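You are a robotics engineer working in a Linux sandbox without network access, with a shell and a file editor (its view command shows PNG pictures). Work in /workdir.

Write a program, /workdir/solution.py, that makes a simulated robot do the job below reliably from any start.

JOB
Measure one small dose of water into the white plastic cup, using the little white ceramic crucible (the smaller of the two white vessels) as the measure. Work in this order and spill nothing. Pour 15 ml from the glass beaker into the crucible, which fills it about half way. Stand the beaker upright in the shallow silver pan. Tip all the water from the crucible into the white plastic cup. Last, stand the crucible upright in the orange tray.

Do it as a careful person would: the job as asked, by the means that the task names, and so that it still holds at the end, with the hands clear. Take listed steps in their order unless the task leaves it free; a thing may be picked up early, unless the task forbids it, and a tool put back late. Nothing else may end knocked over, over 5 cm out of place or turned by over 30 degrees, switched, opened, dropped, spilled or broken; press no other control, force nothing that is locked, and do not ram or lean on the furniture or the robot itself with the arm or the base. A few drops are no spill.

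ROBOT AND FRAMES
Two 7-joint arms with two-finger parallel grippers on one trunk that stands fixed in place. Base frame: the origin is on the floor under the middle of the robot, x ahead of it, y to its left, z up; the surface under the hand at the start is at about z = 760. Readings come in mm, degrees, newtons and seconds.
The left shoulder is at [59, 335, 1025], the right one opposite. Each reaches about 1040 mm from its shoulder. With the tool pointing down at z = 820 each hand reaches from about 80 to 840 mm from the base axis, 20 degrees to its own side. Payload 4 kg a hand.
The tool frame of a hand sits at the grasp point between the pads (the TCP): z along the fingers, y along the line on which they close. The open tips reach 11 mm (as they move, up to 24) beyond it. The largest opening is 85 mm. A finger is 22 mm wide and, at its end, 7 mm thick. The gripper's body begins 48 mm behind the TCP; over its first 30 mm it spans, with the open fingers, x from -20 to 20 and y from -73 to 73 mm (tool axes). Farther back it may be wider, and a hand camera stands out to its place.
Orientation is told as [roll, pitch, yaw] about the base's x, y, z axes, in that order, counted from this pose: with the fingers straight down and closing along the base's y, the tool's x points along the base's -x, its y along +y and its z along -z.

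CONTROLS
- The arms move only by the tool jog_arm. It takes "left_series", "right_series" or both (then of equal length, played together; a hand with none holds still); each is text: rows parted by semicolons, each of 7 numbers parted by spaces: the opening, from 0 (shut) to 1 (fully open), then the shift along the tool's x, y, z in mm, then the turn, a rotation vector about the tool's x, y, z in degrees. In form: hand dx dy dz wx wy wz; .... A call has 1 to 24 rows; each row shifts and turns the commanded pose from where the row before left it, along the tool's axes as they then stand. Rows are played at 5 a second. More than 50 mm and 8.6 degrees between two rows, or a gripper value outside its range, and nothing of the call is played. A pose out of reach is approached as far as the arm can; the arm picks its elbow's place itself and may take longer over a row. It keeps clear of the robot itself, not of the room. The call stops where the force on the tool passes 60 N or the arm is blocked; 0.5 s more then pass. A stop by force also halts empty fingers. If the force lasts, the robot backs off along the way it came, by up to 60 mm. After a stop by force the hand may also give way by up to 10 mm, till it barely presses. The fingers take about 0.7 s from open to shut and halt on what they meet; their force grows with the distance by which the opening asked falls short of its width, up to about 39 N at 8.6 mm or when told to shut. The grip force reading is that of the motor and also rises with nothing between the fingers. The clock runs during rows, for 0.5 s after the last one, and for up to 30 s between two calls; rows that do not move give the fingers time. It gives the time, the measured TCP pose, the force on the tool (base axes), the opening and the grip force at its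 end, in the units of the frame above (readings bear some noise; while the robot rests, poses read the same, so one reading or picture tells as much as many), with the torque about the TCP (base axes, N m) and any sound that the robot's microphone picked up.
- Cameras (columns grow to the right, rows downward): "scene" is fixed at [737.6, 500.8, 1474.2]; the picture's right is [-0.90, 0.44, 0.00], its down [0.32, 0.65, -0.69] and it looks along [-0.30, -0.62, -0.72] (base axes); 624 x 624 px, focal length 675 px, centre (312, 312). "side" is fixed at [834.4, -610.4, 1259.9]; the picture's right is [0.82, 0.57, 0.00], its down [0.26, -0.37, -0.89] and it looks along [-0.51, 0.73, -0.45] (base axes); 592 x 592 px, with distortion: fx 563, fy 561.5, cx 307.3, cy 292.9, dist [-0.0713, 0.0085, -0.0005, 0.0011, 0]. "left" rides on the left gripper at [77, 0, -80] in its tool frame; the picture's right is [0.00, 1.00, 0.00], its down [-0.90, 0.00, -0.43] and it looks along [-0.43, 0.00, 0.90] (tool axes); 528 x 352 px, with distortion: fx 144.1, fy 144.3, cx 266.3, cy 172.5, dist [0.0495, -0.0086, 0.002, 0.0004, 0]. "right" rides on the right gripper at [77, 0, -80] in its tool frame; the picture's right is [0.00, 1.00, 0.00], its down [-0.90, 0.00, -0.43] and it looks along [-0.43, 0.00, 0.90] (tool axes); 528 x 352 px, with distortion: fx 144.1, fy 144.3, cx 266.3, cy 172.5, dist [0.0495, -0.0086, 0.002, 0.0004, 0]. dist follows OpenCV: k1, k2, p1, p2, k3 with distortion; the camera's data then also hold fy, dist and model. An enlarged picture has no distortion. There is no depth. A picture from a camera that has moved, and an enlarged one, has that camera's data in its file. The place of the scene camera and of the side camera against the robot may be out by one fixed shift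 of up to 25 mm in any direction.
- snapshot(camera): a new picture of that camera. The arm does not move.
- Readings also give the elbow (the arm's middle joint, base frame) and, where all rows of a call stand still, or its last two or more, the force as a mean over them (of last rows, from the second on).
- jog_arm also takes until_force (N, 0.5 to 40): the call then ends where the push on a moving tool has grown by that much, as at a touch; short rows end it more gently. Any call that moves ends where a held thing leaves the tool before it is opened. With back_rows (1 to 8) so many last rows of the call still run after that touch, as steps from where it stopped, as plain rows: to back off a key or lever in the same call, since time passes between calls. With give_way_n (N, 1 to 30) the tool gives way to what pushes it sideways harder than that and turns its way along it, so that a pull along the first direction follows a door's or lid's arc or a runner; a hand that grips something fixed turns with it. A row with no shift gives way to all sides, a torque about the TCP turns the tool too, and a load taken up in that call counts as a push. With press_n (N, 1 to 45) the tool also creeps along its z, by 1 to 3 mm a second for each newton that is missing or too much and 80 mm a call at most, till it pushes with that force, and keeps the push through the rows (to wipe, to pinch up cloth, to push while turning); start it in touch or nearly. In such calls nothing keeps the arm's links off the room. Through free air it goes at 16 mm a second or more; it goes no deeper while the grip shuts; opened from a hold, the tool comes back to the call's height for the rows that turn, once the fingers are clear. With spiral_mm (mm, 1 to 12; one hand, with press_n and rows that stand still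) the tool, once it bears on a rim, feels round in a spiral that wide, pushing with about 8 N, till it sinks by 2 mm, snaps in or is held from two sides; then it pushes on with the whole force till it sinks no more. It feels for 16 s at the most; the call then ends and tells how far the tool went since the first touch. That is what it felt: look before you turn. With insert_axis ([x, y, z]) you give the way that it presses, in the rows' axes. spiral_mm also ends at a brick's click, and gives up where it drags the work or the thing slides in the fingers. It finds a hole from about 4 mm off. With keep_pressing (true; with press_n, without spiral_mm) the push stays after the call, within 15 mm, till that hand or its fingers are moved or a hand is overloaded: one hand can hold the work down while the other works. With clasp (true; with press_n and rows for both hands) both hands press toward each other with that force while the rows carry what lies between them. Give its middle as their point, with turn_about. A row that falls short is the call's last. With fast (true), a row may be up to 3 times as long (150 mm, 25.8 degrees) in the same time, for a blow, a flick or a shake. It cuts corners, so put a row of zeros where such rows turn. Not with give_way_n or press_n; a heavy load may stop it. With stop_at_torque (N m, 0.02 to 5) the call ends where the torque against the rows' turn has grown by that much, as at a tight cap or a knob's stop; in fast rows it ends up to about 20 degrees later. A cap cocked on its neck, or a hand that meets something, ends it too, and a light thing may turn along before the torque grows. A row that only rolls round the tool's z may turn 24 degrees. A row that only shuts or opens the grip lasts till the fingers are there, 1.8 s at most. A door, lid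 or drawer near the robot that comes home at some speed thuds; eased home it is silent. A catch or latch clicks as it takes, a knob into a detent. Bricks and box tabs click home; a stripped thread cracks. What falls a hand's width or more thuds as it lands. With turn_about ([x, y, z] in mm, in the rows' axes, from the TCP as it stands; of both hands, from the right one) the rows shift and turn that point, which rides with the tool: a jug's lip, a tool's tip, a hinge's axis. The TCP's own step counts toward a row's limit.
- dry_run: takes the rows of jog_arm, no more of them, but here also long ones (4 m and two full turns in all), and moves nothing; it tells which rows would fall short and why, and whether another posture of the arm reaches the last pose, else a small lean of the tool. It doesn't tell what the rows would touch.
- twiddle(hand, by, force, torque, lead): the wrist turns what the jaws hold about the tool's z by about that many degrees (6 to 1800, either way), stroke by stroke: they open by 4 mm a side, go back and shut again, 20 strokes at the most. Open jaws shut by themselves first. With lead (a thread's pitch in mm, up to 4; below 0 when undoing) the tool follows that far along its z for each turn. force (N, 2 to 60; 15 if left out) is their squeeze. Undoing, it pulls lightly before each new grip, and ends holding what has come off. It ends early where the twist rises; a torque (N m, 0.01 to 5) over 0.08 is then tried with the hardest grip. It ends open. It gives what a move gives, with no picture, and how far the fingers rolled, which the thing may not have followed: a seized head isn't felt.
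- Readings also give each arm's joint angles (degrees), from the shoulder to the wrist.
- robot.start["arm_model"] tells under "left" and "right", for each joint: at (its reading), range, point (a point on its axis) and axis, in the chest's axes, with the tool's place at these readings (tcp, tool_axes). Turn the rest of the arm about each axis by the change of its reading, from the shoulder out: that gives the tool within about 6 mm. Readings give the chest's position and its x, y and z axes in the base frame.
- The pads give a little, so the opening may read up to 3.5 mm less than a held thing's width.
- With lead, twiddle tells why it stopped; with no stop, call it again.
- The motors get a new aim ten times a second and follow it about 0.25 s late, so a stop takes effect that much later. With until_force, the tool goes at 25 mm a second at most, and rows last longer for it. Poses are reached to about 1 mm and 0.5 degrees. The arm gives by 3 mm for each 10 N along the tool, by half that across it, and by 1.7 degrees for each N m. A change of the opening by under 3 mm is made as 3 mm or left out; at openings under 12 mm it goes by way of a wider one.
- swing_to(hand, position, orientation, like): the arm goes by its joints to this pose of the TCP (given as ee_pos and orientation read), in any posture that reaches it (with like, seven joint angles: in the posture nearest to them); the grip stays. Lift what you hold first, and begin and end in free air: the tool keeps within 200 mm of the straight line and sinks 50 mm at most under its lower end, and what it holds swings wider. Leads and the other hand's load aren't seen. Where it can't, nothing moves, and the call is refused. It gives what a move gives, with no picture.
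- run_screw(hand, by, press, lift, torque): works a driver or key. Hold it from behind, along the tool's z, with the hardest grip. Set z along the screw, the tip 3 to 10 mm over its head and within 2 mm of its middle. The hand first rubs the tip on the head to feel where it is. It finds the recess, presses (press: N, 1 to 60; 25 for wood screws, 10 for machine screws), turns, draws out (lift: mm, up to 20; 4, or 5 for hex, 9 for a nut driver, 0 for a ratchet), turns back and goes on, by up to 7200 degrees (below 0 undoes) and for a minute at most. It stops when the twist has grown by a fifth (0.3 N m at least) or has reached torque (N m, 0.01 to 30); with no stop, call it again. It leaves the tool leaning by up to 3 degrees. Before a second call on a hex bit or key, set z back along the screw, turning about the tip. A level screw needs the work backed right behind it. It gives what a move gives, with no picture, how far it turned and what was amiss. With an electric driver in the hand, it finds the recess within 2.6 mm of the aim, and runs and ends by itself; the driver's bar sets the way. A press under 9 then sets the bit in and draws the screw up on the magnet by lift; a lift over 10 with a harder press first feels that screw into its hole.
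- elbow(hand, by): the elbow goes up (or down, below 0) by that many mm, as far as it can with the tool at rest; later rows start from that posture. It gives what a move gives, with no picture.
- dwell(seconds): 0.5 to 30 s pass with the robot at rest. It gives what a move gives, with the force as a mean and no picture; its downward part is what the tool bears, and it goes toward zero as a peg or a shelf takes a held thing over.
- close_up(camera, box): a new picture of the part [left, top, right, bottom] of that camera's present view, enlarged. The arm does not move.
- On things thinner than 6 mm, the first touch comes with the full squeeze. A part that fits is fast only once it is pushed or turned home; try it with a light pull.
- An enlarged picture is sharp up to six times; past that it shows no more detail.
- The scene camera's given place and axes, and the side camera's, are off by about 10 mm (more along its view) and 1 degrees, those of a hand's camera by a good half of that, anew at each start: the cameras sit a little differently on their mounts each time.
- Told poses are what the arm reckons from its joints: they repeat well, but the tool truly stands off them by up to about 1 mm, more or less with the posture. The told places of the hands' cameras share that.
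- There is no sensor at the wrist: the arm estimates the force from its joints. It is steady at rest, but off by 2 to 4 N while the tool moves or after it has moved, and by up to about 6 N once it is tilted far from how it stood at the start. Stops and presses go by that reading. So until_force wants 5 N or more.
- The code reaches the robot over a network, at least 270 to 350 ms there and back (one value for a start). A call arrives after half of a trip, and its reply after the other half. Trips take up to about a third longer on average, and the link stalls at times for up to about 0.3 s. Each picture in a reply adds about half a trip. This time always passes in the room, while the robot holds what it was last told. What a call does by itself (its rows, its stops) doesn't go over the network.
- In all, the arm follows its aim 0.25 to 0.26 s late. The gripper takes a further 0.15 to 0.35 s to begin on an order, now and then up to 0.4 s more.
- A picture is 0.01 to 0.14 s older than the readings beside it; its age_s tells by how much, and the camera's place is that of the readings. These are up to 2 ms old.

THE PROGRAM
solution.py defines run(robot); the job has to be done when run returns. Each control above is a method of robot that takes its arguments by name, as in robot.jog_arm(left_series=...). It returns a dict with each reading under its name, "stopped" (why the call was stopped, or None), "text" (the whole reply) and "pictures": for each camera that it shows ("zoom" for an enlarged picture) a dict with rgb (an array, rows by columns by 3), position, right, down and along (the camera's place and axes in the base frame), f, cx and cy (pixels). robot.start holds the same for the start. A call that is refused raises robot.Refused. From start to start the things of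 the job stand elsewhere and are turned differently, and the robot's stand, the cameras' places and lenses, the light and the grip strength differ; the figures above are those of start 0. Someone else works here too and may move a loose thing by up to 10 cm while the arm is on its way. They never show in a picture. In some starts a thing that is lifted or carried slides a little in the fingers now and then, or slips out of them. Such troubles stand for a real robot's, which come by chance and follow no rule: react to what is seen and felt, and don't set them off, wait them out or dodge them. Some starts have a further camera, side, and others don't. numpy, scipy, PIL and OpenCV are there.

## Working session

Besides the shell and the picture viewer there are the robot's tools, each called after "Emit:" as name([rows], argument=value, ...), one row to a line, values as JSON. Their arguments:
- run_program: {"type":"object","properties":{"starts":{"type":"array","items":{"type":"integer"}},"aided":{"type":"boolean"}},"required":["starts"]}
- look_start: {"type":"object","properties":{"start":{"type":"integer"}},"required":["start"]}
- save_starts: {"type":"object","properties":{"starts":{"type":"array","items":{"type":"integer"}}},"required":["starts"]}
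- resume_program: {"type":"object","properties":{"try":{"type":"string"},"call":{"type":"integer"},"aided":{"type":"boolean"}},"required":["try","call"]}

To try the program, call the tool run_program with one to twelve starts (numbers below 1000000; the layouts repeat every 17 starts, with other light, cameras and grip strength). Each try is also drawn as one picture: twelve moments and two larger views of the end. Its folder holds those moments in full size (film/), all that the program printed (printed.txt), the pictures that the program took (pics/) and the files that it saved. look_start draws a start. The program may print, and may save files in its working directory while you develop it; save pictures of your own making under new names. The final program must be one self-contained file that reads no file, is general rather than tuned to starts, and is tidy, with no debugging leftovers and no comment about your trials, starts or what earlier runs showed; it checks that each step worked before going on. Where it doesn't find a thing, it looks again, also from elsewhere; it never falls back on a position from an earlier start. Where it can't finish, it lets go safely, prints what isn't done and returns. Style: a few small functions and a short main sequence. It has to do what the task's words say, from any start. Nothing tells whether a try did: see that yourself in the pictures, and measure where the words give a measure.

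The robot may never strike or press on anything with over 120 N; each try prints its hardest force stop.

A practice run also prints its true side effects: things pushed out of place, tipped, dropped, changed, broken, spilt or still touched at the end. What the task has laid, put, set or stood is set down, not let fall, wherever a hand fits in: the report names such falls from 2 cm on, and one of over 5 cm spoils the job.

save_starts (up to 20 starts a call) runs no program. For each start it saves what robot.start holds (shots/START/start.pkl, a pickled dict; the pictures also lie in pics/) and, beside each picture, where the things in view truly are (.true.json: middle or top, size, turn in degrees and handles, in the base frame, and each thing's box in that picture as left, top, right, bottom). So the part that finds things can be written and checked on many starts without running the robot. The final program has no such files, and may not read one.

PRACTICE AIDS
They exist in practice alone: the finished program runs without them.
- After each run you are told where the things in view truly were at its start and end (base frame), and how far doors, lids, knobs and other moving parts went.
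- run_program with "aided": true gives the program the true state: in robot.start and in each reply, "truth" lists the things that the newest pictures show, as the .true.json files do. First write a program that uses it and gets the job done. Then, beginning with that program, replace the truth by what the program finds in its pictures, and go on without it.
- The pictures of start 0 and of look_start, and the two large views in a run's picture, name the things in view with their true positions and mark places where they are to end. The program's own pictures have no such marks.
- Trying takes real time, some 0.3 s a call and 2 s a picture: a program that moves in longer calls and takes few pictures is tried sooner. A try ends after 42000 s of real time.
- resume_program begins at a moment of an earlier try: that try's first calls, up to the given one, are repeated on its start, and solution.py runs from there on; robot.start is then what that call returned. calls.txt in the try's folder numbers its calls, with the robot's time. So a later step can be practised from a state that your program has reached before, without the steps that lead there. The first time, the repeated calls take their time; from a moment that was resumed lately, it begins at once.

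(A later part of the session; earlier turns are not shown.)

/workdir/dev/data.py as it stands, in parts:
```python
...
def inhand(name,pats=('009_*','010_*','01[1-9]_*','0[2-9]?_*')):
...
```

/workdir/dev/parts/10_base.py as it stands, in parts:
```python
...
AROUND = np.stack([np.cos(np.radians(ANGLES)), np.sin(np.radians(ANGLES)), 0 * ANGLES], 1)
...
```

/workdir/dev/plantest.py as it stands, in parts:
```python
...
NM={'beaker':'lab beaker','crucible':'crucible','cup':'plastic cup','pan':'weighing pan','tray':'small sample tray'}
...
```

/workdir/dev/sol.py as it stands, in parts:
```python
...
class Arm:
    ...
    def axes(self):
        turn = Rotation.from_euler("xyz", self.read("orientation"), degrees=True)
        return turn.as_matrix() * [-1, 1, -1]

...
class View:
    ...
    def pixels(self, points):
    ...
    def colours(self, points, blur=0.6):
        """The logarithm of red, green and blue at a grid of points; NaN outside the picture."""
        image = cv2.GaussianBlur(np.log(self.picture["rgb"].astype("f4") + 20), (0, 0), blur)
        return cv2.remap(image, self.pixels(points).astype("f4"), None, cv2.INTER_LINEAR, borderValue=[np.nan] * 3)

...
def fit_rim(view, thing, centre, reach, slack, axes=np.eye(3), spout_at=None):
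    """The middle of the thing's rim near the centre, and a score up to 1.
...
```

View /tmp/b.png

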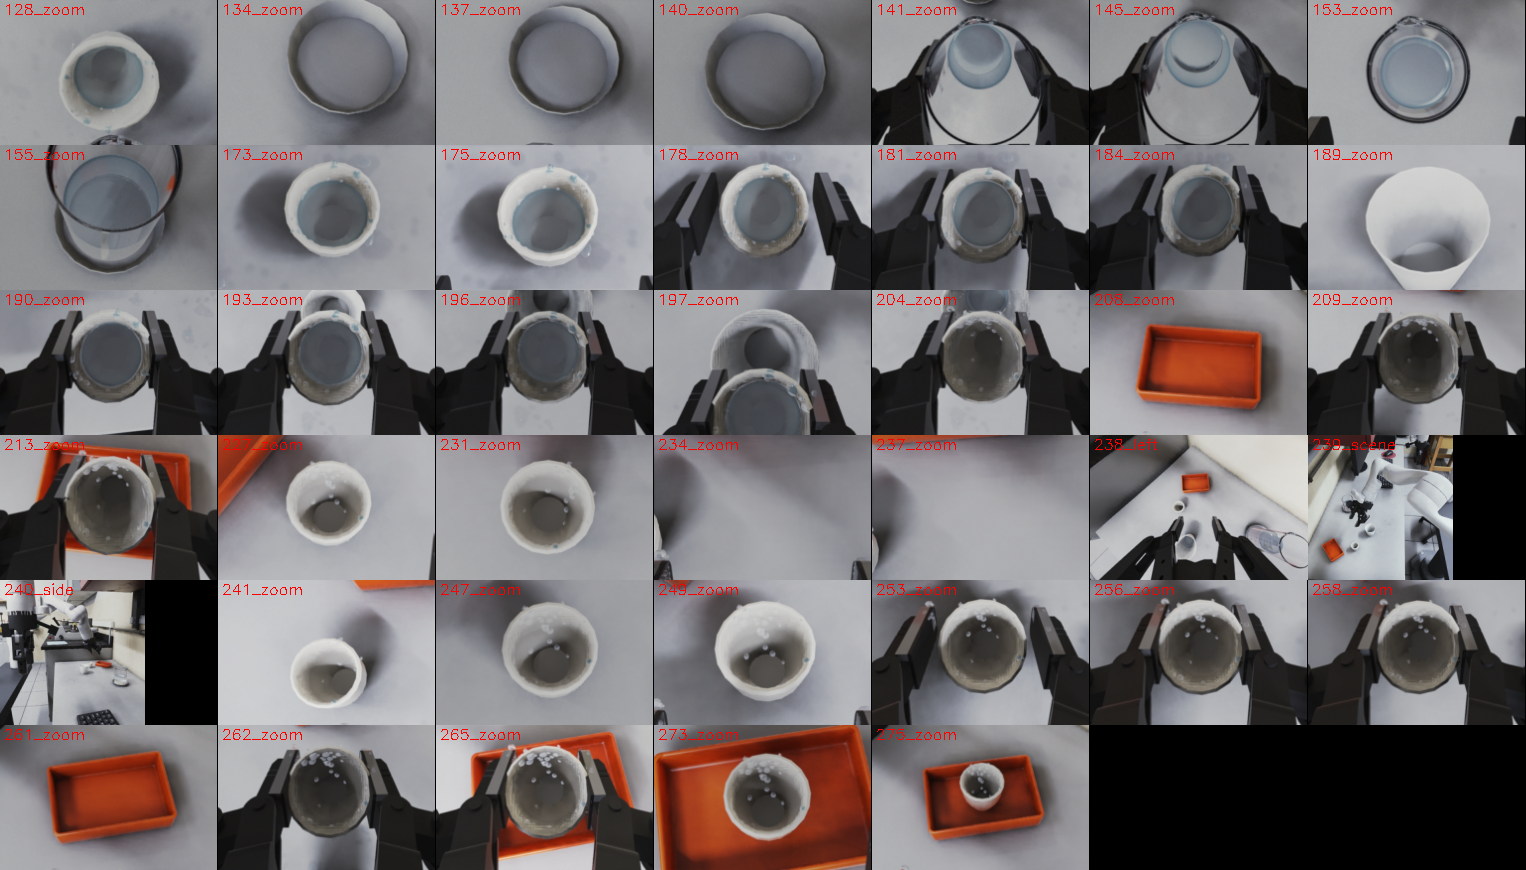

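View /tmp/c.png

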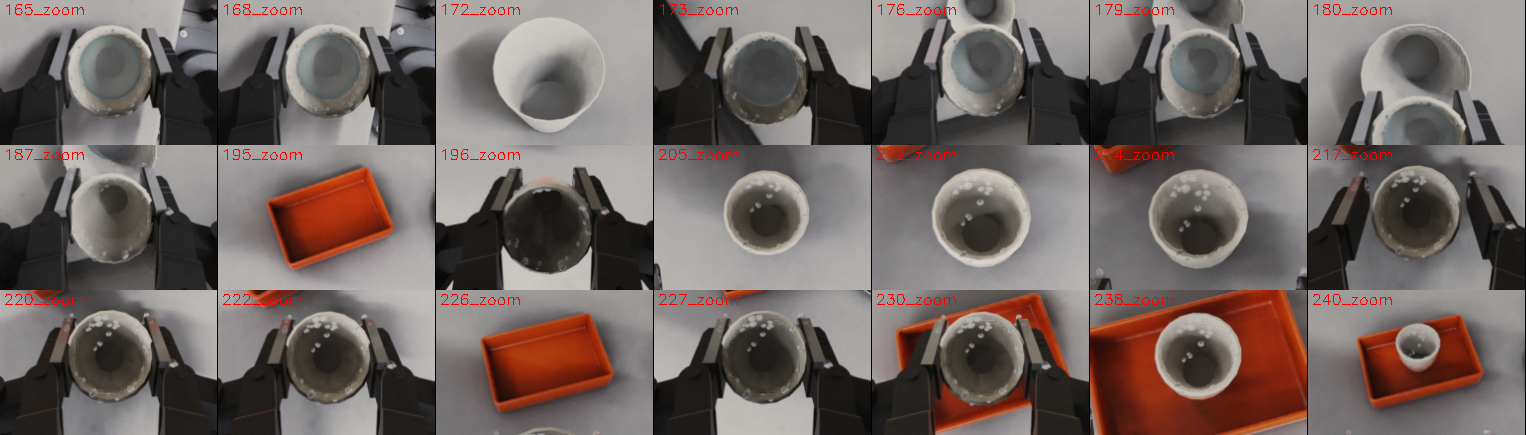

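View /tmp/a.png

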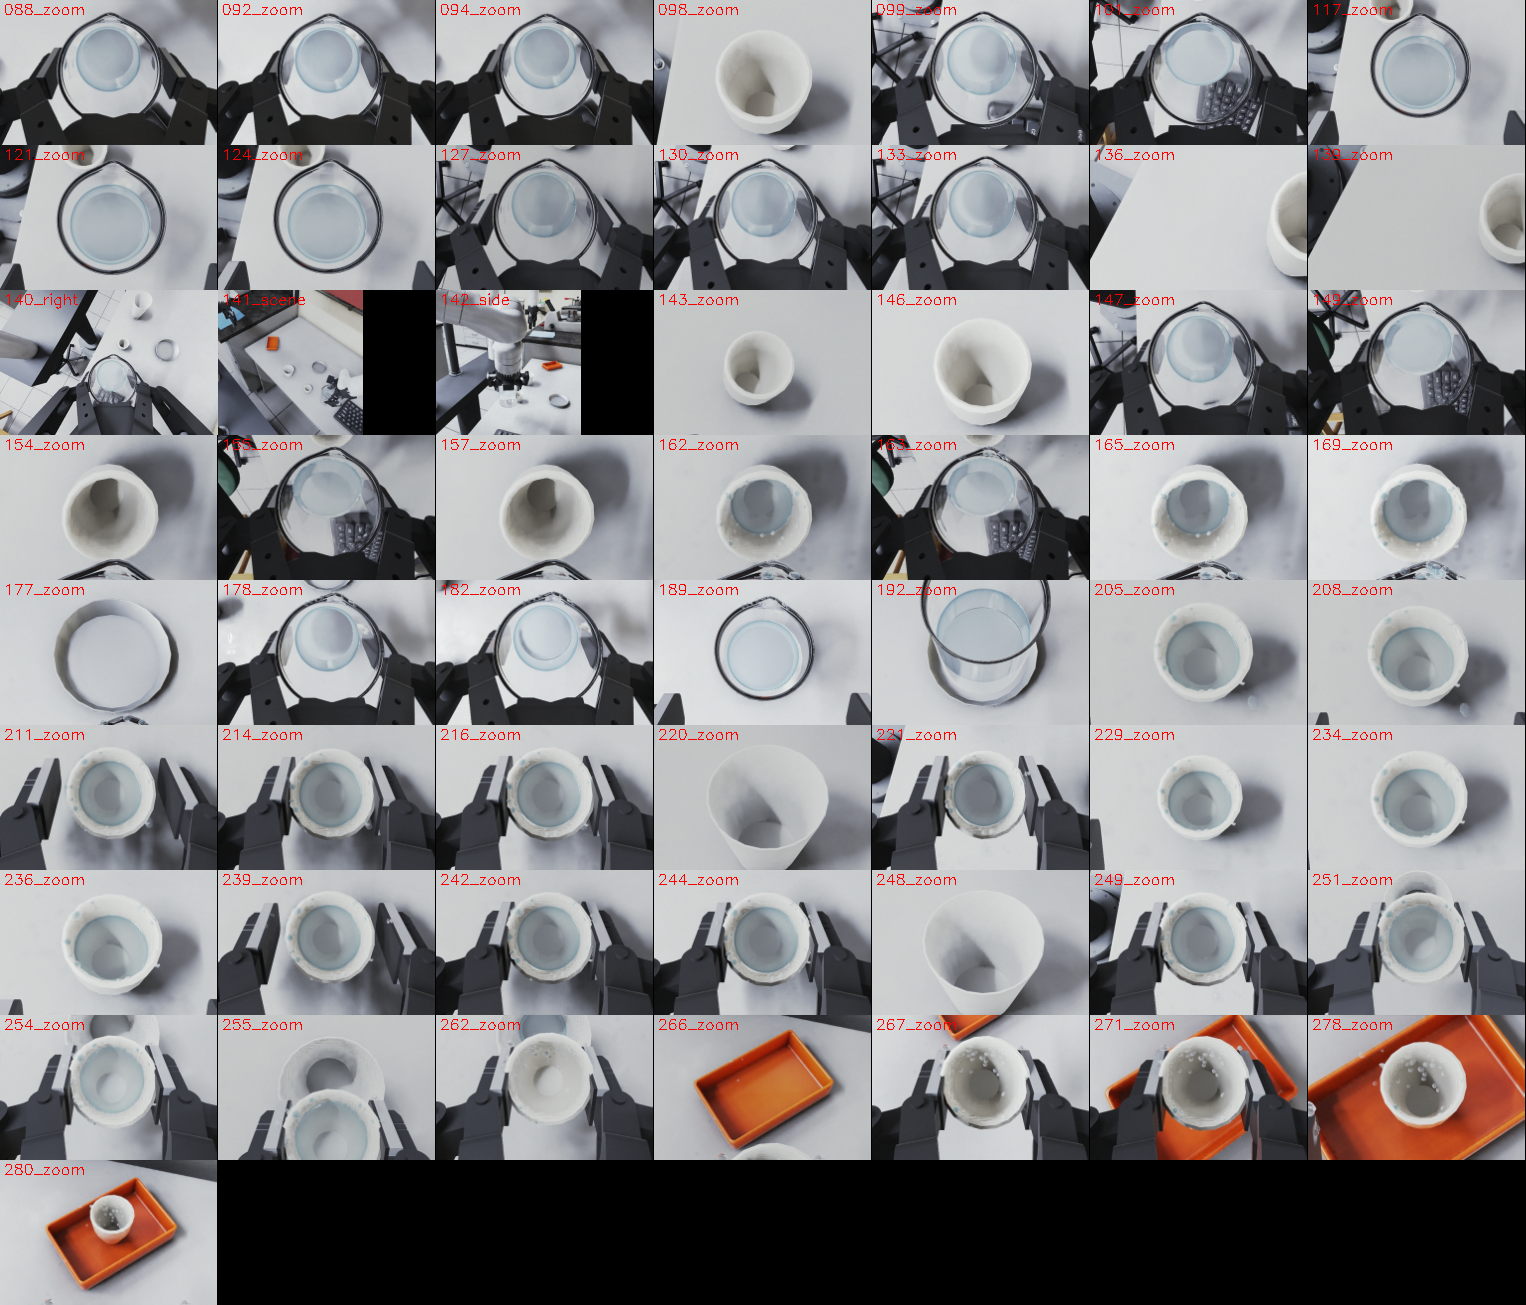

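```bash
cd /workdir/dev; cat piv3.py; echo ------; cat piv2.py | head -50; grep -h "grip beaker" ../runs/021_start10/ev.txt ../runs/020_start123/ev.txt ../runs/021_start128/ev.txt ../runs/020_start125/ev.txt| cut -c1-140
```

```text
from data import *
last=None
for x in inhand('beaker'):
    v,t=x['v'],x['t']; ax=x['ax']; c,sc=fit_rim(v,t,x['guess'],12,.12,ax,0)
    f,k=spot_rim(v,Thing('floor',32.5),c-92*ax[:,2],12,.05,ax,None); o=ax.T@(f-c)
    g=v.position+(f-v.position)*(((c-92*ax[:,2]-v.position)@ax[:,2])/((f-v.position)@ax[:,2])); o2=ax.T@(g-c); e=ax.T@(g-x['tc'])
    run=x['f'].split('/')[0]; cmd=np.degrees(np.arccos(x['ax'][2,2])); tt=x['d']['truth'][NM['beaker']]['tilt']
    if run!=last: print('\n',run,x['lean'],end=': '); last=run
    print('p%.1f e%.1f z%.0f k%d (%d/%.0f) |'%(np.degrees(o2[0]/92),e[0],o[2],k*100,tt,cmd),end=' ')
------
from data import *
last=None
def turned(ax,p): return ax@Rotation.from_euler('y',p,degrees=True).as_matrix()
for x in inhand('beaker'):
    v,t=x['v'],x['t']; ax=x['ax']
    if ax[2,2]<.99: continue
    out=[]
    for it in range(3):
        c,sc=fit_rim(v,t,x['guess'],12,.12,ax,0)
        if it==0: e0=(x['ax'].T@(c-x['tc']))[0]
        k,dd,p=max((*water_depth(v,t,c,turned(ax,p))[::-1],p) for p in np.arange(-6,6.1,.5)); ax=turned(ax,p); out+=[p]
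        if abs(p)<.6: break
    ef=(x['ax'].T@(c-95*ax[:,2]-x['tc']))[0]
    run=x['f'].split('/')[0]; tt=x['d']['truth'][NM['beaker']]['tilt']
    if run!=last: print('\n',run,x['lean'],end=': '); last=run
    print('%s %.1f rim %.1f foot %.1f (%d) |'%(np.array(out),dd,e0,ef,tt),end=' ')
71 148 take grip beaker sc 0.52 slide [-0.6  0.  -0.7] tw 0 w 69.8 err [ 0.6  0.6 -0.8] tilt 0/0 lvl 44.5
73 151 take grip beaker sc 0.52 slide [-0.1  0.  -1.4] tw 0 w 69.8 err [-0.2  0.4 -0.6] tilt 0/-0 lvl 44.3
79 162 measure_out grip beaker sc 0.52 slide [-0.9  0.  -0. ] tw 0 w 69.8 err [-0.2  1.4 -0.1] tilt 0/0 lvl 44.7
81 166 measure_out grip beaker sc 0.46 slide [ 0.1  0.  -3. ] tw 0 w 69.8 err [ 1.   0.7 -2.5] tilt 29/29 
86 173 measure_out grip beaker sc 0.44 slide [-1.5  0.  -2.1] tw -6 w 69.8 err [-2.4  0.9 -0.9] tilt 37/40 
93 183 measure_out grip beaker sc 0.43 slide [-1.2  0.  -2.2] tw -6 w 69.8 err [-2.6  1.3 -1.6] tilt 37/40 
100 194 measure_out grip beaker sc 0.41 slide [-1.1  0.  -1.4] tw -6 w 69.8 err [-2.   1.  -0.4] tilt 37/40 
113 222 stand grip beaker sc 0.43 slide [-0.9  0.  -1.4] tw -6 w 69.8 err [-2.3  0.5 -1. ] tilt 3/0 lvl 55.3
116 227 stand grip beaker sc 0.44 slide [-0.9  0.  -1.2] tw -6 w 69.8 err [-2.6  0.6 -1.1] tilt 3/-0 lvl 55.1
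72 147 take grip beaker sc 0.55 slide [-0.8  0.   0. ] tw 3 w 70.0 err [-0.4  0.4  0.1] tilt 0/0 lvl 45.0
74 150 take grip beaker sc 0.52 slide [-0.2  0.  -0.4] tw 3 w 70.0 err [0.6 0.6 0.3] tilt 1/-0 lvl 44.8
76 152 take grip beaker sc 0.53 slide [-0.6  0.   0.1] tw 3 w 70.0 err [-0.1  0.6 -0.1] tilt 0/0 lvl 45.0
81 164 measure_out grip beaker sc 0.44 slide [-2.4  0.  -0.7] tw 9 w 69.3 err [-0.2 -0.1 -1.3] tilt 1/0 lvl 45.6
83 168 measure_out grip beaker sc 0.46 slide [-2.6  0.  -0.8] tw 9 w 69.3 err [-0.3 -0.3 -1. ] tilt 28/30 
88 174 measure_out grip beaker sc 0.48 slide [-2.1  0.  -0.6] tw 9 w 69.3 err [ 0.1 -1.1 -0.6] tilt 40/41 
95 185 measure_out grip beaker sc 0.48 slide [-1.9  0.  -0.9] tw 9 w 69.3 err [ 0.6 -0.8 -0.5] tilt 39/41 
107 208 stand grip beaker sc 0.41 slide [-6.6  0.  -8.8] tw 15 w 68.0 err [-2.5 -0.6 -1.7] tilt 5/-0 lvl 56.2
110 213 stand grip beaker sc 0.47 slide [-5.9  0.  -8.6] tw 15 w 68.0 err [-2.5 -0.9 -1.9] tilt 5/0 lvl 56.4
70 148 take grip beaker sc 0.55 slide [-1.3  0.  -1.9] tw 0 w 69.9 err [-0.3  0.1 -2. ] tilt 0/-0 lvl 45.6
72 151 take grip beaker sc 0.53 slide [-1.3  0.  -1.7] tw 0 w 69.9 err [-1.  -0.5 -1.8] tilt 1/1 lvl 45.4
79 164 measure_out grip beaker sc 0.55 slide [-0.8  0.  -2.1] tw 0 w 69.9 err [-0.8  0.3 -1.8] tilt 0/0 lvl 45.4
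81 168 measure_out grip beaker sc 0.46 slide [-0.8  0.  -1.5] tw 0 w 69.9 err [-0.5  0.1 -1.2] tilt 30/30 
86 174 measure_out grip beaker sc 0.46 slide [-0.5  0.  -2. ] tw 3 w 69.9 err [-1.7  0.5 -1.6] tilt 40/41 
93 185 measure_out grip beaker sc 0.40 slide [-0.9  0.  -1.9] tw 3 w 69.9 err [-1.3 -0.1 -1.2] tilt 40/41 
100 195 measure_out grip beaker sc 0.40 slide [-0.8  0.  -1.7] tw 3 w 69.9 err [-1.4 -0.1 -1.5] tilt 41/43 
115 223 stand grip beaker sc 0.44 slide [-2.4  0.  -4.5] tw 6 w 69.3 err [-2.6 -1.2 -1.9] tilt 2/-0 lvl 52.6
118 229 stand grip beaker sc 0.44 slide [-2.   0.  -3.9] tw 6 w 69.3 err [-2.2 -2.  -1.9] tilt 2/0 lvl 52.3
73 143 take grip beaker sc 0.50 slide [-0.5  0.  -0.3] tw 0 w 70.0 err [-0.9 -0.8 -1.3] tilt 0/-0 lvl 45.6
75 146 take grip beaker sc 0.49 slide [-0.8  0.  -0.9] tw 0 w 70.0 err [-0.8 -0.9 -1.3] tilt 0/-0 lvl 45.6
77 149 take grip beaker sc 0.52 slide [-0.7  0.  -0.7] tw 0 w 70.0 err [-0.7 -0.2 -0.8] tilt 0/0 lvl 45.6
81 154 measure_out grip beaker sc 0.50 slide [-0.7  0.  -0.8] tw 0 w 70.0 err [-0.8 -1.  -1.7] tilt 0/-0 lvl 45.6
83 160 measure_out grip beaker sc 0.43 slide [-0.8  0.  -2.7] tw -3 w 70.0 err [-1.3  0.4 -1.9] tilt 29/30 
88 166 measure_out grip beaker sc 0.40 slide [-0.   0.  -3.4] tw -6 w 69.2 err [-2.3  0.4 -1.6] tilt 39/41 
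95 177 measure_out grip beaker sc 0.42 slide [-0.6  0.  -3.3] tw -6 w 69.2 err [-2.5 -0.7 -1.6] tilt 39/41 
107 199 stand grip beaker sc 0.48 slide [-1.5  0.  -3.2] tw -6 w 68.9 err [-3.5  0.1 -1.2] tilt 2/-0 lvl 52.6
110 205 stand grip beaker sc 0.51 slide [-1.   0.  -3.4] tw -6 w 68.9 err [-2.9 -0.2 -0.9] tilt 2/0 lvl 52.6
```

```bash
cd /workdir/dev; cat > piv4.py <<'E'
from data import *
from multiprocessing import Pool
def turned(ax,p): return ax@Rotation.from_euler('y',p,degrees=True).as_matrix()
def ring_score(vessel,view,rim,axes,depth):
    spokes = AROUND @ axes.T
    spokes -= axes[:, 2] * spokes[:, 2:] / axes[2, 2]
    inside, outside = (rim - depth * axes[:, 2] + (vessel.bore + side) * spokes for side in (-0.4, 0.4))
    return inside,outside
PS=np.arange(-12,8.1,.25)
def scan(t,v,c,ax,depth):
    P=np.array([ring_score(t,v,c,turned(ax,p),depth) for p in PS])
    step=v.colours(P[:,0],blur=1.)-v.colours(P[:,1],blur=1.); s=np.clip(step[...,2]-step[...,0],-.15,.15)
    return s
def one(x):
    v,t,ax=x['v'],x['t'],x['ax']; tot=0
    for it in range(2):
        c,sc=fit_rim(v,t,x['guess'],12,11,turned(ax,tot),0)
        s=scan(t,v,c,ax,x['depth']); sn=np.nanmean(s[:,40:81],1); sa=np.nanmean(s,1); tot=PS[sn.argmax()]
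    return x['f'],x['lean'],np.degrees(np.arccos(ax[2,2])),x['tt'],tot,sn.max(),PS[sa.argmax()],sa.max(),x['depth']
def gen():
    for x in inhand('beaker',('019_*','02*')):
        d=x.pop('d'); x['tt']=d['truth'][NM['beaker']]['tilt']; D=d['ctx']['thing']['depths']
        if not D: continue
        x['depth']=np.median(D); yield x
if __name__=='__main__':
    with Pool(2) as p: R=list(p.imap(one,gen(),4))
    pickle.dump(R,open('/tmp/piv4.pkl','wb')); last=None
    for f,lean,cmd,tt,p,k,pa,ka,dep in R:
        run=f.split('/')[0]
        if run!=last: print('\n',run,'L%.0f'%lean,end=': '); last=run
        print('%.0f:%+.0f/%+.1f(%.0f)'%(cmd,tt-cmd,p,k*100),end=' ')
E
time python3 piv4.py
```

```text
 019_start102 L30: 0:-0/-0.8(9) 0:-0/-0.8(9) 0:-0/-0.2(10) 30:-0/+0.0(8) 41:-0/+2.5(2) 0:-0/-0.5(10) 0:-0/-0.5(10) 
 019_start103 L0: 0:-0/+0.2(7) 0:-0/+0.2(8) 0:+0/+0.0(9) 30:+0/+0.0(3) 0:-0/+0.0(8) 30:-1/+0.0(3) 0:-0/+0.0(8) 29:-0/+0.0(3) 0:-0/+0.2(8) 30:+0/+0.0(3) 41:-0/+1.2(0) 0:-0/+0.5(9) 30:-0/+0.0(3) 0:-0/-0.2(8) 30:+0/+1.5(2) 0:-0/+0.2(9) 29:+1/-0.2(2) 0:-0/+0.2(8) 30:+0/+0.0(3) 
 019_start105 L40: 0:-0/-0.2(9) 0:-0/-0.2(9) 0:-0/+0.0(11) 30:-1/-0.8(7) 41:-1/-3.0(1) 41:-1/-3.2(2) 0:+1/-1.5(10) 0:+1/-1.2(11) 
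 019_start107 L30: 0:+1/-0.2(12) 0:-0/+0.0(13) 0:-0/+0.0(11) 30:-0/+0.0(8) 41:+0/-2.5(2) 0:-0/-0.2(12) 0:-0/+0.0(13) 
 019_start109 L30: 0:-0/+0.0(12) 0:-0/+0.0(13) 0:+1/+0.0(13) 30:+0/+0.2(12) 41:-0/+2.0(3) 41:-2/+0.0(2) 0:+3/-3.0(13) 0:+2/-2.8(13) 
 019_start110 L30: 0:+0/-0.2(9) 0:-0/-0.2(9) 0:-0/-0.2(7) 30:-0/+1.5(3) 41:-0/-2.2(2) 0:-0/-0.5(9) 0:-0/-0.5(9) 
 019_start111 L10: 1:+0/+0.5(9) 0:-0/+0.0(10) 0:+1/+0.5(10) 30:-0/+1.2(7) 41:+0/+3.0(1) 0:-0/-0.5(13) 0:-0/-0.2(13) 
 019_start114 L30: 0:-0/-0.5(11) 0:-0/-0.2(11) 0:-0/-0.8(9) 30:-0/+1.5(5) 41:+0/+3.5(2) 0:-0/-0.5(13) 0:+1/-0.8(14) 
 019_start115 L20: 0:+0/-0.5(8) 0:+1/-0.5(8) 0:+1/+0.2(9) 30:-1/-0.8(4) 41:-1/-3.2(2) 41:-1/-2.5(1) 0:+1/-1.0(10) 0:+1/-1.8(11) 
 019_start117 L10: 0:-0/+0.2(10) 0:+1/-0.2(9) 0:+1/-2.5(8) 30:+0/+1.0(4) 
 019_start27 L30: 0:-0/-0.5(9) 0:-0/-0.5(10) 0:-0/-0.5(12) 30:+0/+0.2(9) 41:-0/+1.2(4) 0:-0/-0.2(14) 0:-0/-0.2(13) 
 020_start10 L30: 0:-0/-0.8(9) 
 020_start103 L0: 1:+0/+0.0(7) 0:-0/+0.5(7) 0:-0/+0.2(9) 30:+0/+0.0(2) 16:-1/+0.2(8) 0:-0/+4.0(1) 0:-0/+0.0(9) 0:-0/-5.2(9) 0:-0/+3.0(9) 0:-0/+2.5(7) 
 020_start116 L20: 0:-0/+0.0(9) 1:+0/+0.8(9) 0:-0/-0.2(8) 29:-0/+0.8(4) 35:-0/+3.5(2) 35:-0/+3.0(2) 0:-0/-0.8(10) 0:-0/+0.0(12) 
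 020_start117 L10: 0:-0/+0.2(10) 0:-0/-0.2(8) 0:-0/-2.8(8) 30:-1/+0.8(4) 25:-0/+1.0(5) 25:-0/+0.2(6) 0:-0/-0.8(9) 0:-0/-0.2(13) 
 020_start120 L30: 0:-0/-0.5(9) 0:-0/-0.5(10) 0:-0/-0.2(11) 30:-0/+0.0(6) 41:+0/+1.0(2) 0:-0/-0.5(12) 0:-0/-0.5(12) 
 020_start121 L30: 0:-0/+0.0(12) 0:-0/+0.0(11) 0:-0/-0.2(8) 30:+0/+0.5(5) 41:+0/+2.8(2) 41:-1/+1.8(3) 43:-3/+0.0(3) 43:-3/+0.0(2) 0:+4/-4.2(11) 0:+5/-4.5(12) 
 020_start122 L30: 0:-0/-0.8(11) 0:-0/-0.5(12) 0:-0/-0.5(10) 30:-0/+1.0(2) 41:-0/-3.0(1) 42:-1/+1.5(1) 0:-0/-0.2(13) 0:-0/-0.5(13) 
 020_start123 L40: 0:+1/+0.0(14) 0:-0/+0.0(14) 0:+1/-1.0(13) 30:-2/-0.8(8) 41:-1/-3.5(3) 41:-2/-3.2(3) 0:+5/-4.5(11) 0:+5/-4.8(13) 
 020_start124 L30: 0:+1/-0.2(14) 0:-0/-0.2(14) 0:+1/-0.5(10) 30:+0/+0.0(7) 41:-0/+2.8(2) 41:+0/+2.0(1) 0:+1/-0.5(14) 0:-0/-0.2(15) 
 020_start125 L30: 0:-0/-0.2(9) 0:-0/-0.2(10) 0:-0/-0.2(9) 30:-1/-0.8(5) 41:-2/-4.5(1) 41:-2/-4.5(1) 0:+2/-2.8(10) 0:+2/-2.8(11) 
 020_start21 L40: 0:-0/+0.2(14) 0:-0/+0.2(13) 
 020_start6 L30: 0:-0/-0.2(12) 0:-0/-0.2(12) 0:-0/-0.2(11) 30:+0/+0.0(5) 41:+0/-2.0(1) 41:+0/-2.2(1) 0:-0/-0.5(12) 0:-0/+0.0(12) 
 021_start10 L40: 0:-0/+0.2(6) 0:-0/-0.8(5) 29:-0/+1.0(2) 40:-3/-2.5(2) 40:-3/-2.2(2) 40:-3/-2.5(2) 0:+3/-3.2(12) 0:+3/-3.5(14) 
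 021_start103 L-0: 1:+0/+0.0(7) 0:-0/+0.0(9) 29:-0/+0.0(3) 15:+0/+0.2(7) 15:+0/-8.2(7) 15:+0/-12.0(0) 15:+0/+2.5(2) 15:-0/-1.2(2) 14:-0/-2.2(0) 15:+0/-12.0(0) 
 021_start126 L30: 1:+0/+0.0(8) 0:-0/-0.2(9) 30:+0/+0.5(5) 41:+0/+2.8(1) 41:-0/+2.0(1) 0:-0/-0.5(9) 0:-0/-0.2(10) 
 021_start127 L30: 0:-0/-0.2(8) 0:-0/+0.0(7) 30:-0/+0.2(4) 42:+0/+2.0(1) 0:+1/-1.5(7) 0:+1/-1.5(9) 
 021_start128 L30: 1:+0/-0.2(7) 0:-0/-0.2(8) 30:+0/-2.8(1) 41:-1/-3.5(1) 41:-1/-3.5(1) 43:-2/-3.5(1) 0:+2/-2.2(9) 0:+2/-2.0(9) 
 021_start129 L40: 1:+0/+0.0(10) 0:-0/-0.2(9) 30:-0/+0.2(4) 41:-0/-2.2(2) 41:+0/-2.0(2) 0:+1/-0.8(13) 0:-0/-0.8(13) 
 021_start130 L30: 1:-1/-0.5(9) 0:-0/-0.5(9) 31:+0/+0.0(5) 42:+0/+2.0(1) 0:-0/-0.8(9) 0:-0/-0.8(12) 
 021_start131 L40: 1:+0/-0.2(8) 0:-0/-0.2(8) 30:+0/+0.0(7) 41:+0/+1.2(3) 41:-1/+1.2(3) 0:-0/-0.2(9) 0:-0/-0.5(10) 
 021_start132 L20: 0:-0/+0.0(5) 0:-0/+0.2(6) 30:-0/+0.0(3) 35:-0/+2.2(1) 0:-0/-0.5(6) 0:+1/-0.8(6) 
 021_start133 L30: 0:-0/-0.5(9) 0:-0/-0.5(8) 30:+0/+0.0(6) 41:-0/+2.2(1) 0:-0/-0.5(11) 0:+1/-0.5(12) 
 021_start134 L10: 1:+0/+0.2(8) 0:-0/-0.2(10) 30:+0/+0.2(5) 25:+0/+0.2(6) 25:-0/+0.0(6) 0:-0/-0.8(12) 0:-0/-0.5(13) 
 021_start21 L30: 0:-0/-0.2(13) 0:-0/-0.8(10) 0:-0/-0.8(10) 0:-0/-0.8(10) 0:-0/-3.8(9) 0:-0/-3.5(9) 0:-0/-3.5(9) 30:-1/-2.5(5) 35:-1/-0.2(2) 35:-1/-3.0(5) 35:-1/-2.8(5) 0:+1/-3.8(12) 0:+1/-3.8(12) 
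real	1m2.941s
user	1m51.522s
sys	0m7.466s
```

```bash
cd /workdir/dev; cat > piv5.py <<'E'
from piv4 import *
T=[]; want=['021_start130','021_start10/','021_start131','020_start125','021_start134','021_start132']
for x in gen():
    ax=x['ax']; cmd=np.degrees(np.arccos(ax[2,2])); w=[k for k in want if k in x['f']]
    if not w or cmd<33 and '134' not in w[0] or cmd<20: continue
    want.remove(w[0]); v,t=x['v'],x['t']; ax=turned(ax,round(x['tt']-cmd)); c,sc=fit_rim(v,t,x['guess'],12,11,ax,0)
    im=v.picture['rgb'].copy(); 
    for pts,col in ((ring_score(t,v,c,ax,x['depth'])[0],(255,0,0)),(c+t.radius*AROUND@ax.T,(0,255,0)),(c-92*ax[:,2]+33*AROUND@ax.T,(255,255,0))):
        for q in v.pixels(pts[::3]): cv2.circle(im,tuple(int(a+.5) for a in q),1,col,-1)
    print(x['f'],cmd,x['tt'],im.shape); h,wd=im.shape[:2]; T.append(cv2.resize(im[:,wd//2-h//2:wd//2+h//2],(480,480)))
cv2.imwrite('/tmp/a.png',np.vstack([np.hstack(T[:3]),np.hstack(T[3:6])])[...,::-1])
E
python3 piv5.py
```

```text
020_start125/p088_measu_left_beaker 41.30101189291226 39 (354, 528, 3)
021_start10/p086_measu_left_beaker 40.30014632525674 37 (354, 528, 3)
021_start130/p088_measu_left_beaker 41.80014875657491 42 (354, 528, 3)
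021_start131/p088_measu_left_beaker 40.800795201804824 41 (354, 528, 3)
021_start132/p091_measu_left_beaker 35.20054913130733 35 (354, 528, 3)
021_start134/p084_measu_right_beaker 29.70001506649463 30 (354, 528, 3)
```

View /tmp/a.png

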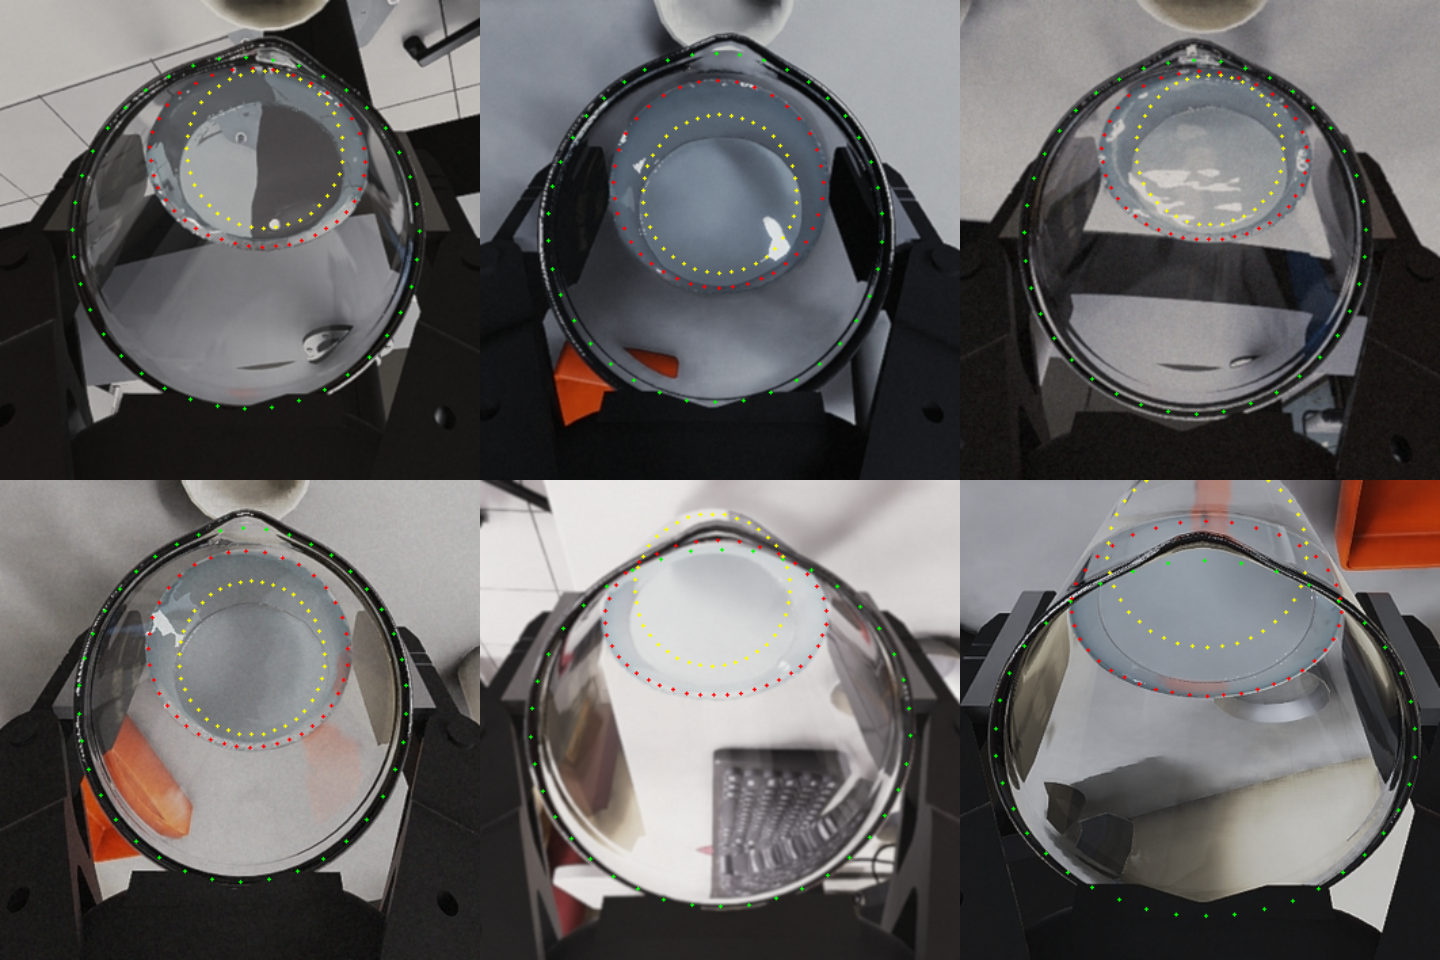

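```bash
cd /workdir/dev; cat > piv6.py <<'E'
from piv4 import *
rr=np.arange(-5,4.1,.5); print(' '*34,rr*10)
np.set_printoptions(precision=0,linewidth=250)
for x in gen():
    ax=x['ax']; cmd=np.degrees(np.arccos(ax[2,2]))
    if cmd<33 or not x['f'].startswith('021'): continue
    v,t=x['v'],x['t']; ax=turned(ax,round(x['tt']-cmd)); c,sc=fit_rim(v,t,x['guess'],12,11,ax,0)
    spokes = AROUND[45:76] @ ax.T; spokes -= ax[:, 2] * spokes[:, 2:] / ax[2, 2]
    col=v.colours(c-x['depth']*ax[:,2]+(33+rr)[:,None,None]*spokes,.6); b=np.median(col[...,2]-col[...,0]-(col[-1,:,2]-col[-1,:,0]),1); g=np.median(col.mean(2)-col[-1].mean(1),1)
    print(x['f'][4:18],'L%d %.0f %d'%(x['lean'],cmd,x['tt']),' '.join('%3.0f'%(a*100) for a in b),' | ',' '.join('%3.0f'%(a*100) for a in g))
E
python3 piv6.py
```

```text
                                   [-50. -45. -40. -35. -30. -25. -20. -15. -10.  -5.   0.   5.  10.  15.  20.  25.  30.  35.  40.]
start10/p086_m L40 40 37   9   9   9   9   9  10   9   9   8   8   7   7   7   6   4   2   1   0   0  |   23  22  21  21  20  20  13   5  -1  -0   3   4   4  -0  -4  -6  -5  -2   0
start10/p093_m L40 40 37   9   9   9   9   8   7   6   6   6   5   4   3   1   1   0  -0   0   0   0  |   10   9   6  -1  -9  -7  -1   1   1  -1  -5  -7  -8  -6  -4  -3  -2  -1   0
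start10/p100_m L40 40 37   9   9   9   8   7   6   6   6   5   5   3   2   1   0  -0   0   0  -0   0  |   10  10   5  -1  -4  -7  -2   0   1  -3 -11 -11  -8  -4  -3  -2  -1  -1   0
start126/p085_ L30 41 41   3   3   4   4   4   4   3   3   2   2   2   2   2   2   2   1   0   0   0  |   73  71  71  71  68  63  61  63  66  67  66  63  55  40  21   9   3   1   0
start126/p092_ L30 41 41   3   3   4   4   5   5   5   4   4   4   4   4   3   2   2   1   0   0   0  |   75  74  74  74  71  63  60  60  62  63  64  57  39  23  10   3   1   1   0
start127/p082_ L30 42 42   6   6   6   5   5   4   3   2   2   2   2   2   2   2   2   1   0   0   0  |   46  42  39  38  37  40  44  47  49  51  51  47  39  26  16   8   3   1   0
start128/p086_ L30 41 40   5   5   5   4   3   3   2   1   1   1   1   2   2   1   1   0   0   0   0  |   -5  -6  -6  -5  -3  -1   0   1   1   1   0  -1  -3  -2  -1  -0  -0  -0   0
start128/p093_ L30 41 40   5   5   5   4   3   2   1   1   1   1   1   1   1   1   1   0   0   0   0  |   -6  -6  -7  -5  -3  -0   1   2   3   2   1  -0  -1  -1  -1  -0   0   0   0
start128/p100_ L30 43 41   4   5   5   5   5   4   3   2   2   1   1   1   1   1   1   1   0   0   0  |   -5  -5  -6  -7  -7  -6  -5  -2  -0   1   2   1   0  -2  -2  -2  -1  -0   0
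start129/p084_ L39 41 41  12  12  12  12   9   6   4   2   1   1   0  -1  -2  -4  -3  -2  -1  -0   0  |  -18 -18 -18 -17 -15 -12  -8  -4  -3  -1  -3  -4  -4  -5  -3  -1  -1  -0   0
start129/p091_ L39 41 41  12  13  13  12   8   5   3   2   1   0   0  -1  -1  -2  -2  -1  -0  -0   0  |  -17 -17 -16 -16 -14 -11  -6  -4  -2  -3  -4  -5  -6  -4  -2  -1  -1  -1   0
start130/p088_ L29 42 42   3   3   4   5   5   5   3   2   2   2   2   2   2   1   1   1   1   0   0  |   74  69  62  57  56  58  61  64  65  66  65  60  48  31  14   5   1   0   0
start131/p088_ L40 41 41   7   8   8   8   7   5   3   2   2   2   2   2   2   1   1   0   0   0   0  |  -22 -21 -21 -21 -14  -5  -1   1   1  -1  -2  -6  -7  -5  -2  -0  -0  -0   0
start131/p095_ L40 41 40   6   7   8   8   8   7   5   4   2   2   2   2   2   2   2   1   0  -0   0  |  -19 -21 -21 -20 -19 -16 -12  -5  -0   2   3   2   1  -4  -5  -4  -1  -0   0
start132/p091_ L20 35 35   3   3   3   4   4   3   3   2   2   2   2   2   2   2   2   1   1   0   0  |   -4  -4  -5  -5  -4  -4  -3  -2  -2  -2  -2  -3  -4  -5  -5  -4  -2  -1   0
start133/p088_ L29 41 41   8   8   8   8   8   7   6   5   4   3   2   2   2   2   2   1   1   0   0  |   33  32  32  34  36  38  39  41  44  46  44  36  24  11   2   1   0   0   0
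start21/p144_m L19 35 34   9   9   8   7   5   3   3   2   3   3   3   3   2   1   0   0   0  -0   0  |  -12 -11 -10  -9  -7  -4  -3  -3  -4  -6  -8  -5  -3  -1  -1  -0  -0  -0   0
start21/p151_m L19 35 34  11  13  15  15  13  10   6   3   1   0   0   0   0   0   0   0   0   0   0  |  -12 -14 -18 -21 -22 -15  -8  -2  -1  -1  -1  -1  -1  -1  -0  -0  -0  -0   0
start21/p158_m L19 35 34  11  13  14  15  13  10   6   3   2   1   0   0   0   0   0   0   0   0   0  |  -11 -13 -17 -21 -22 -17 -10  -4  -2  -1  -1  -1  -1  -0  -0  -0  -0  -0   0
```

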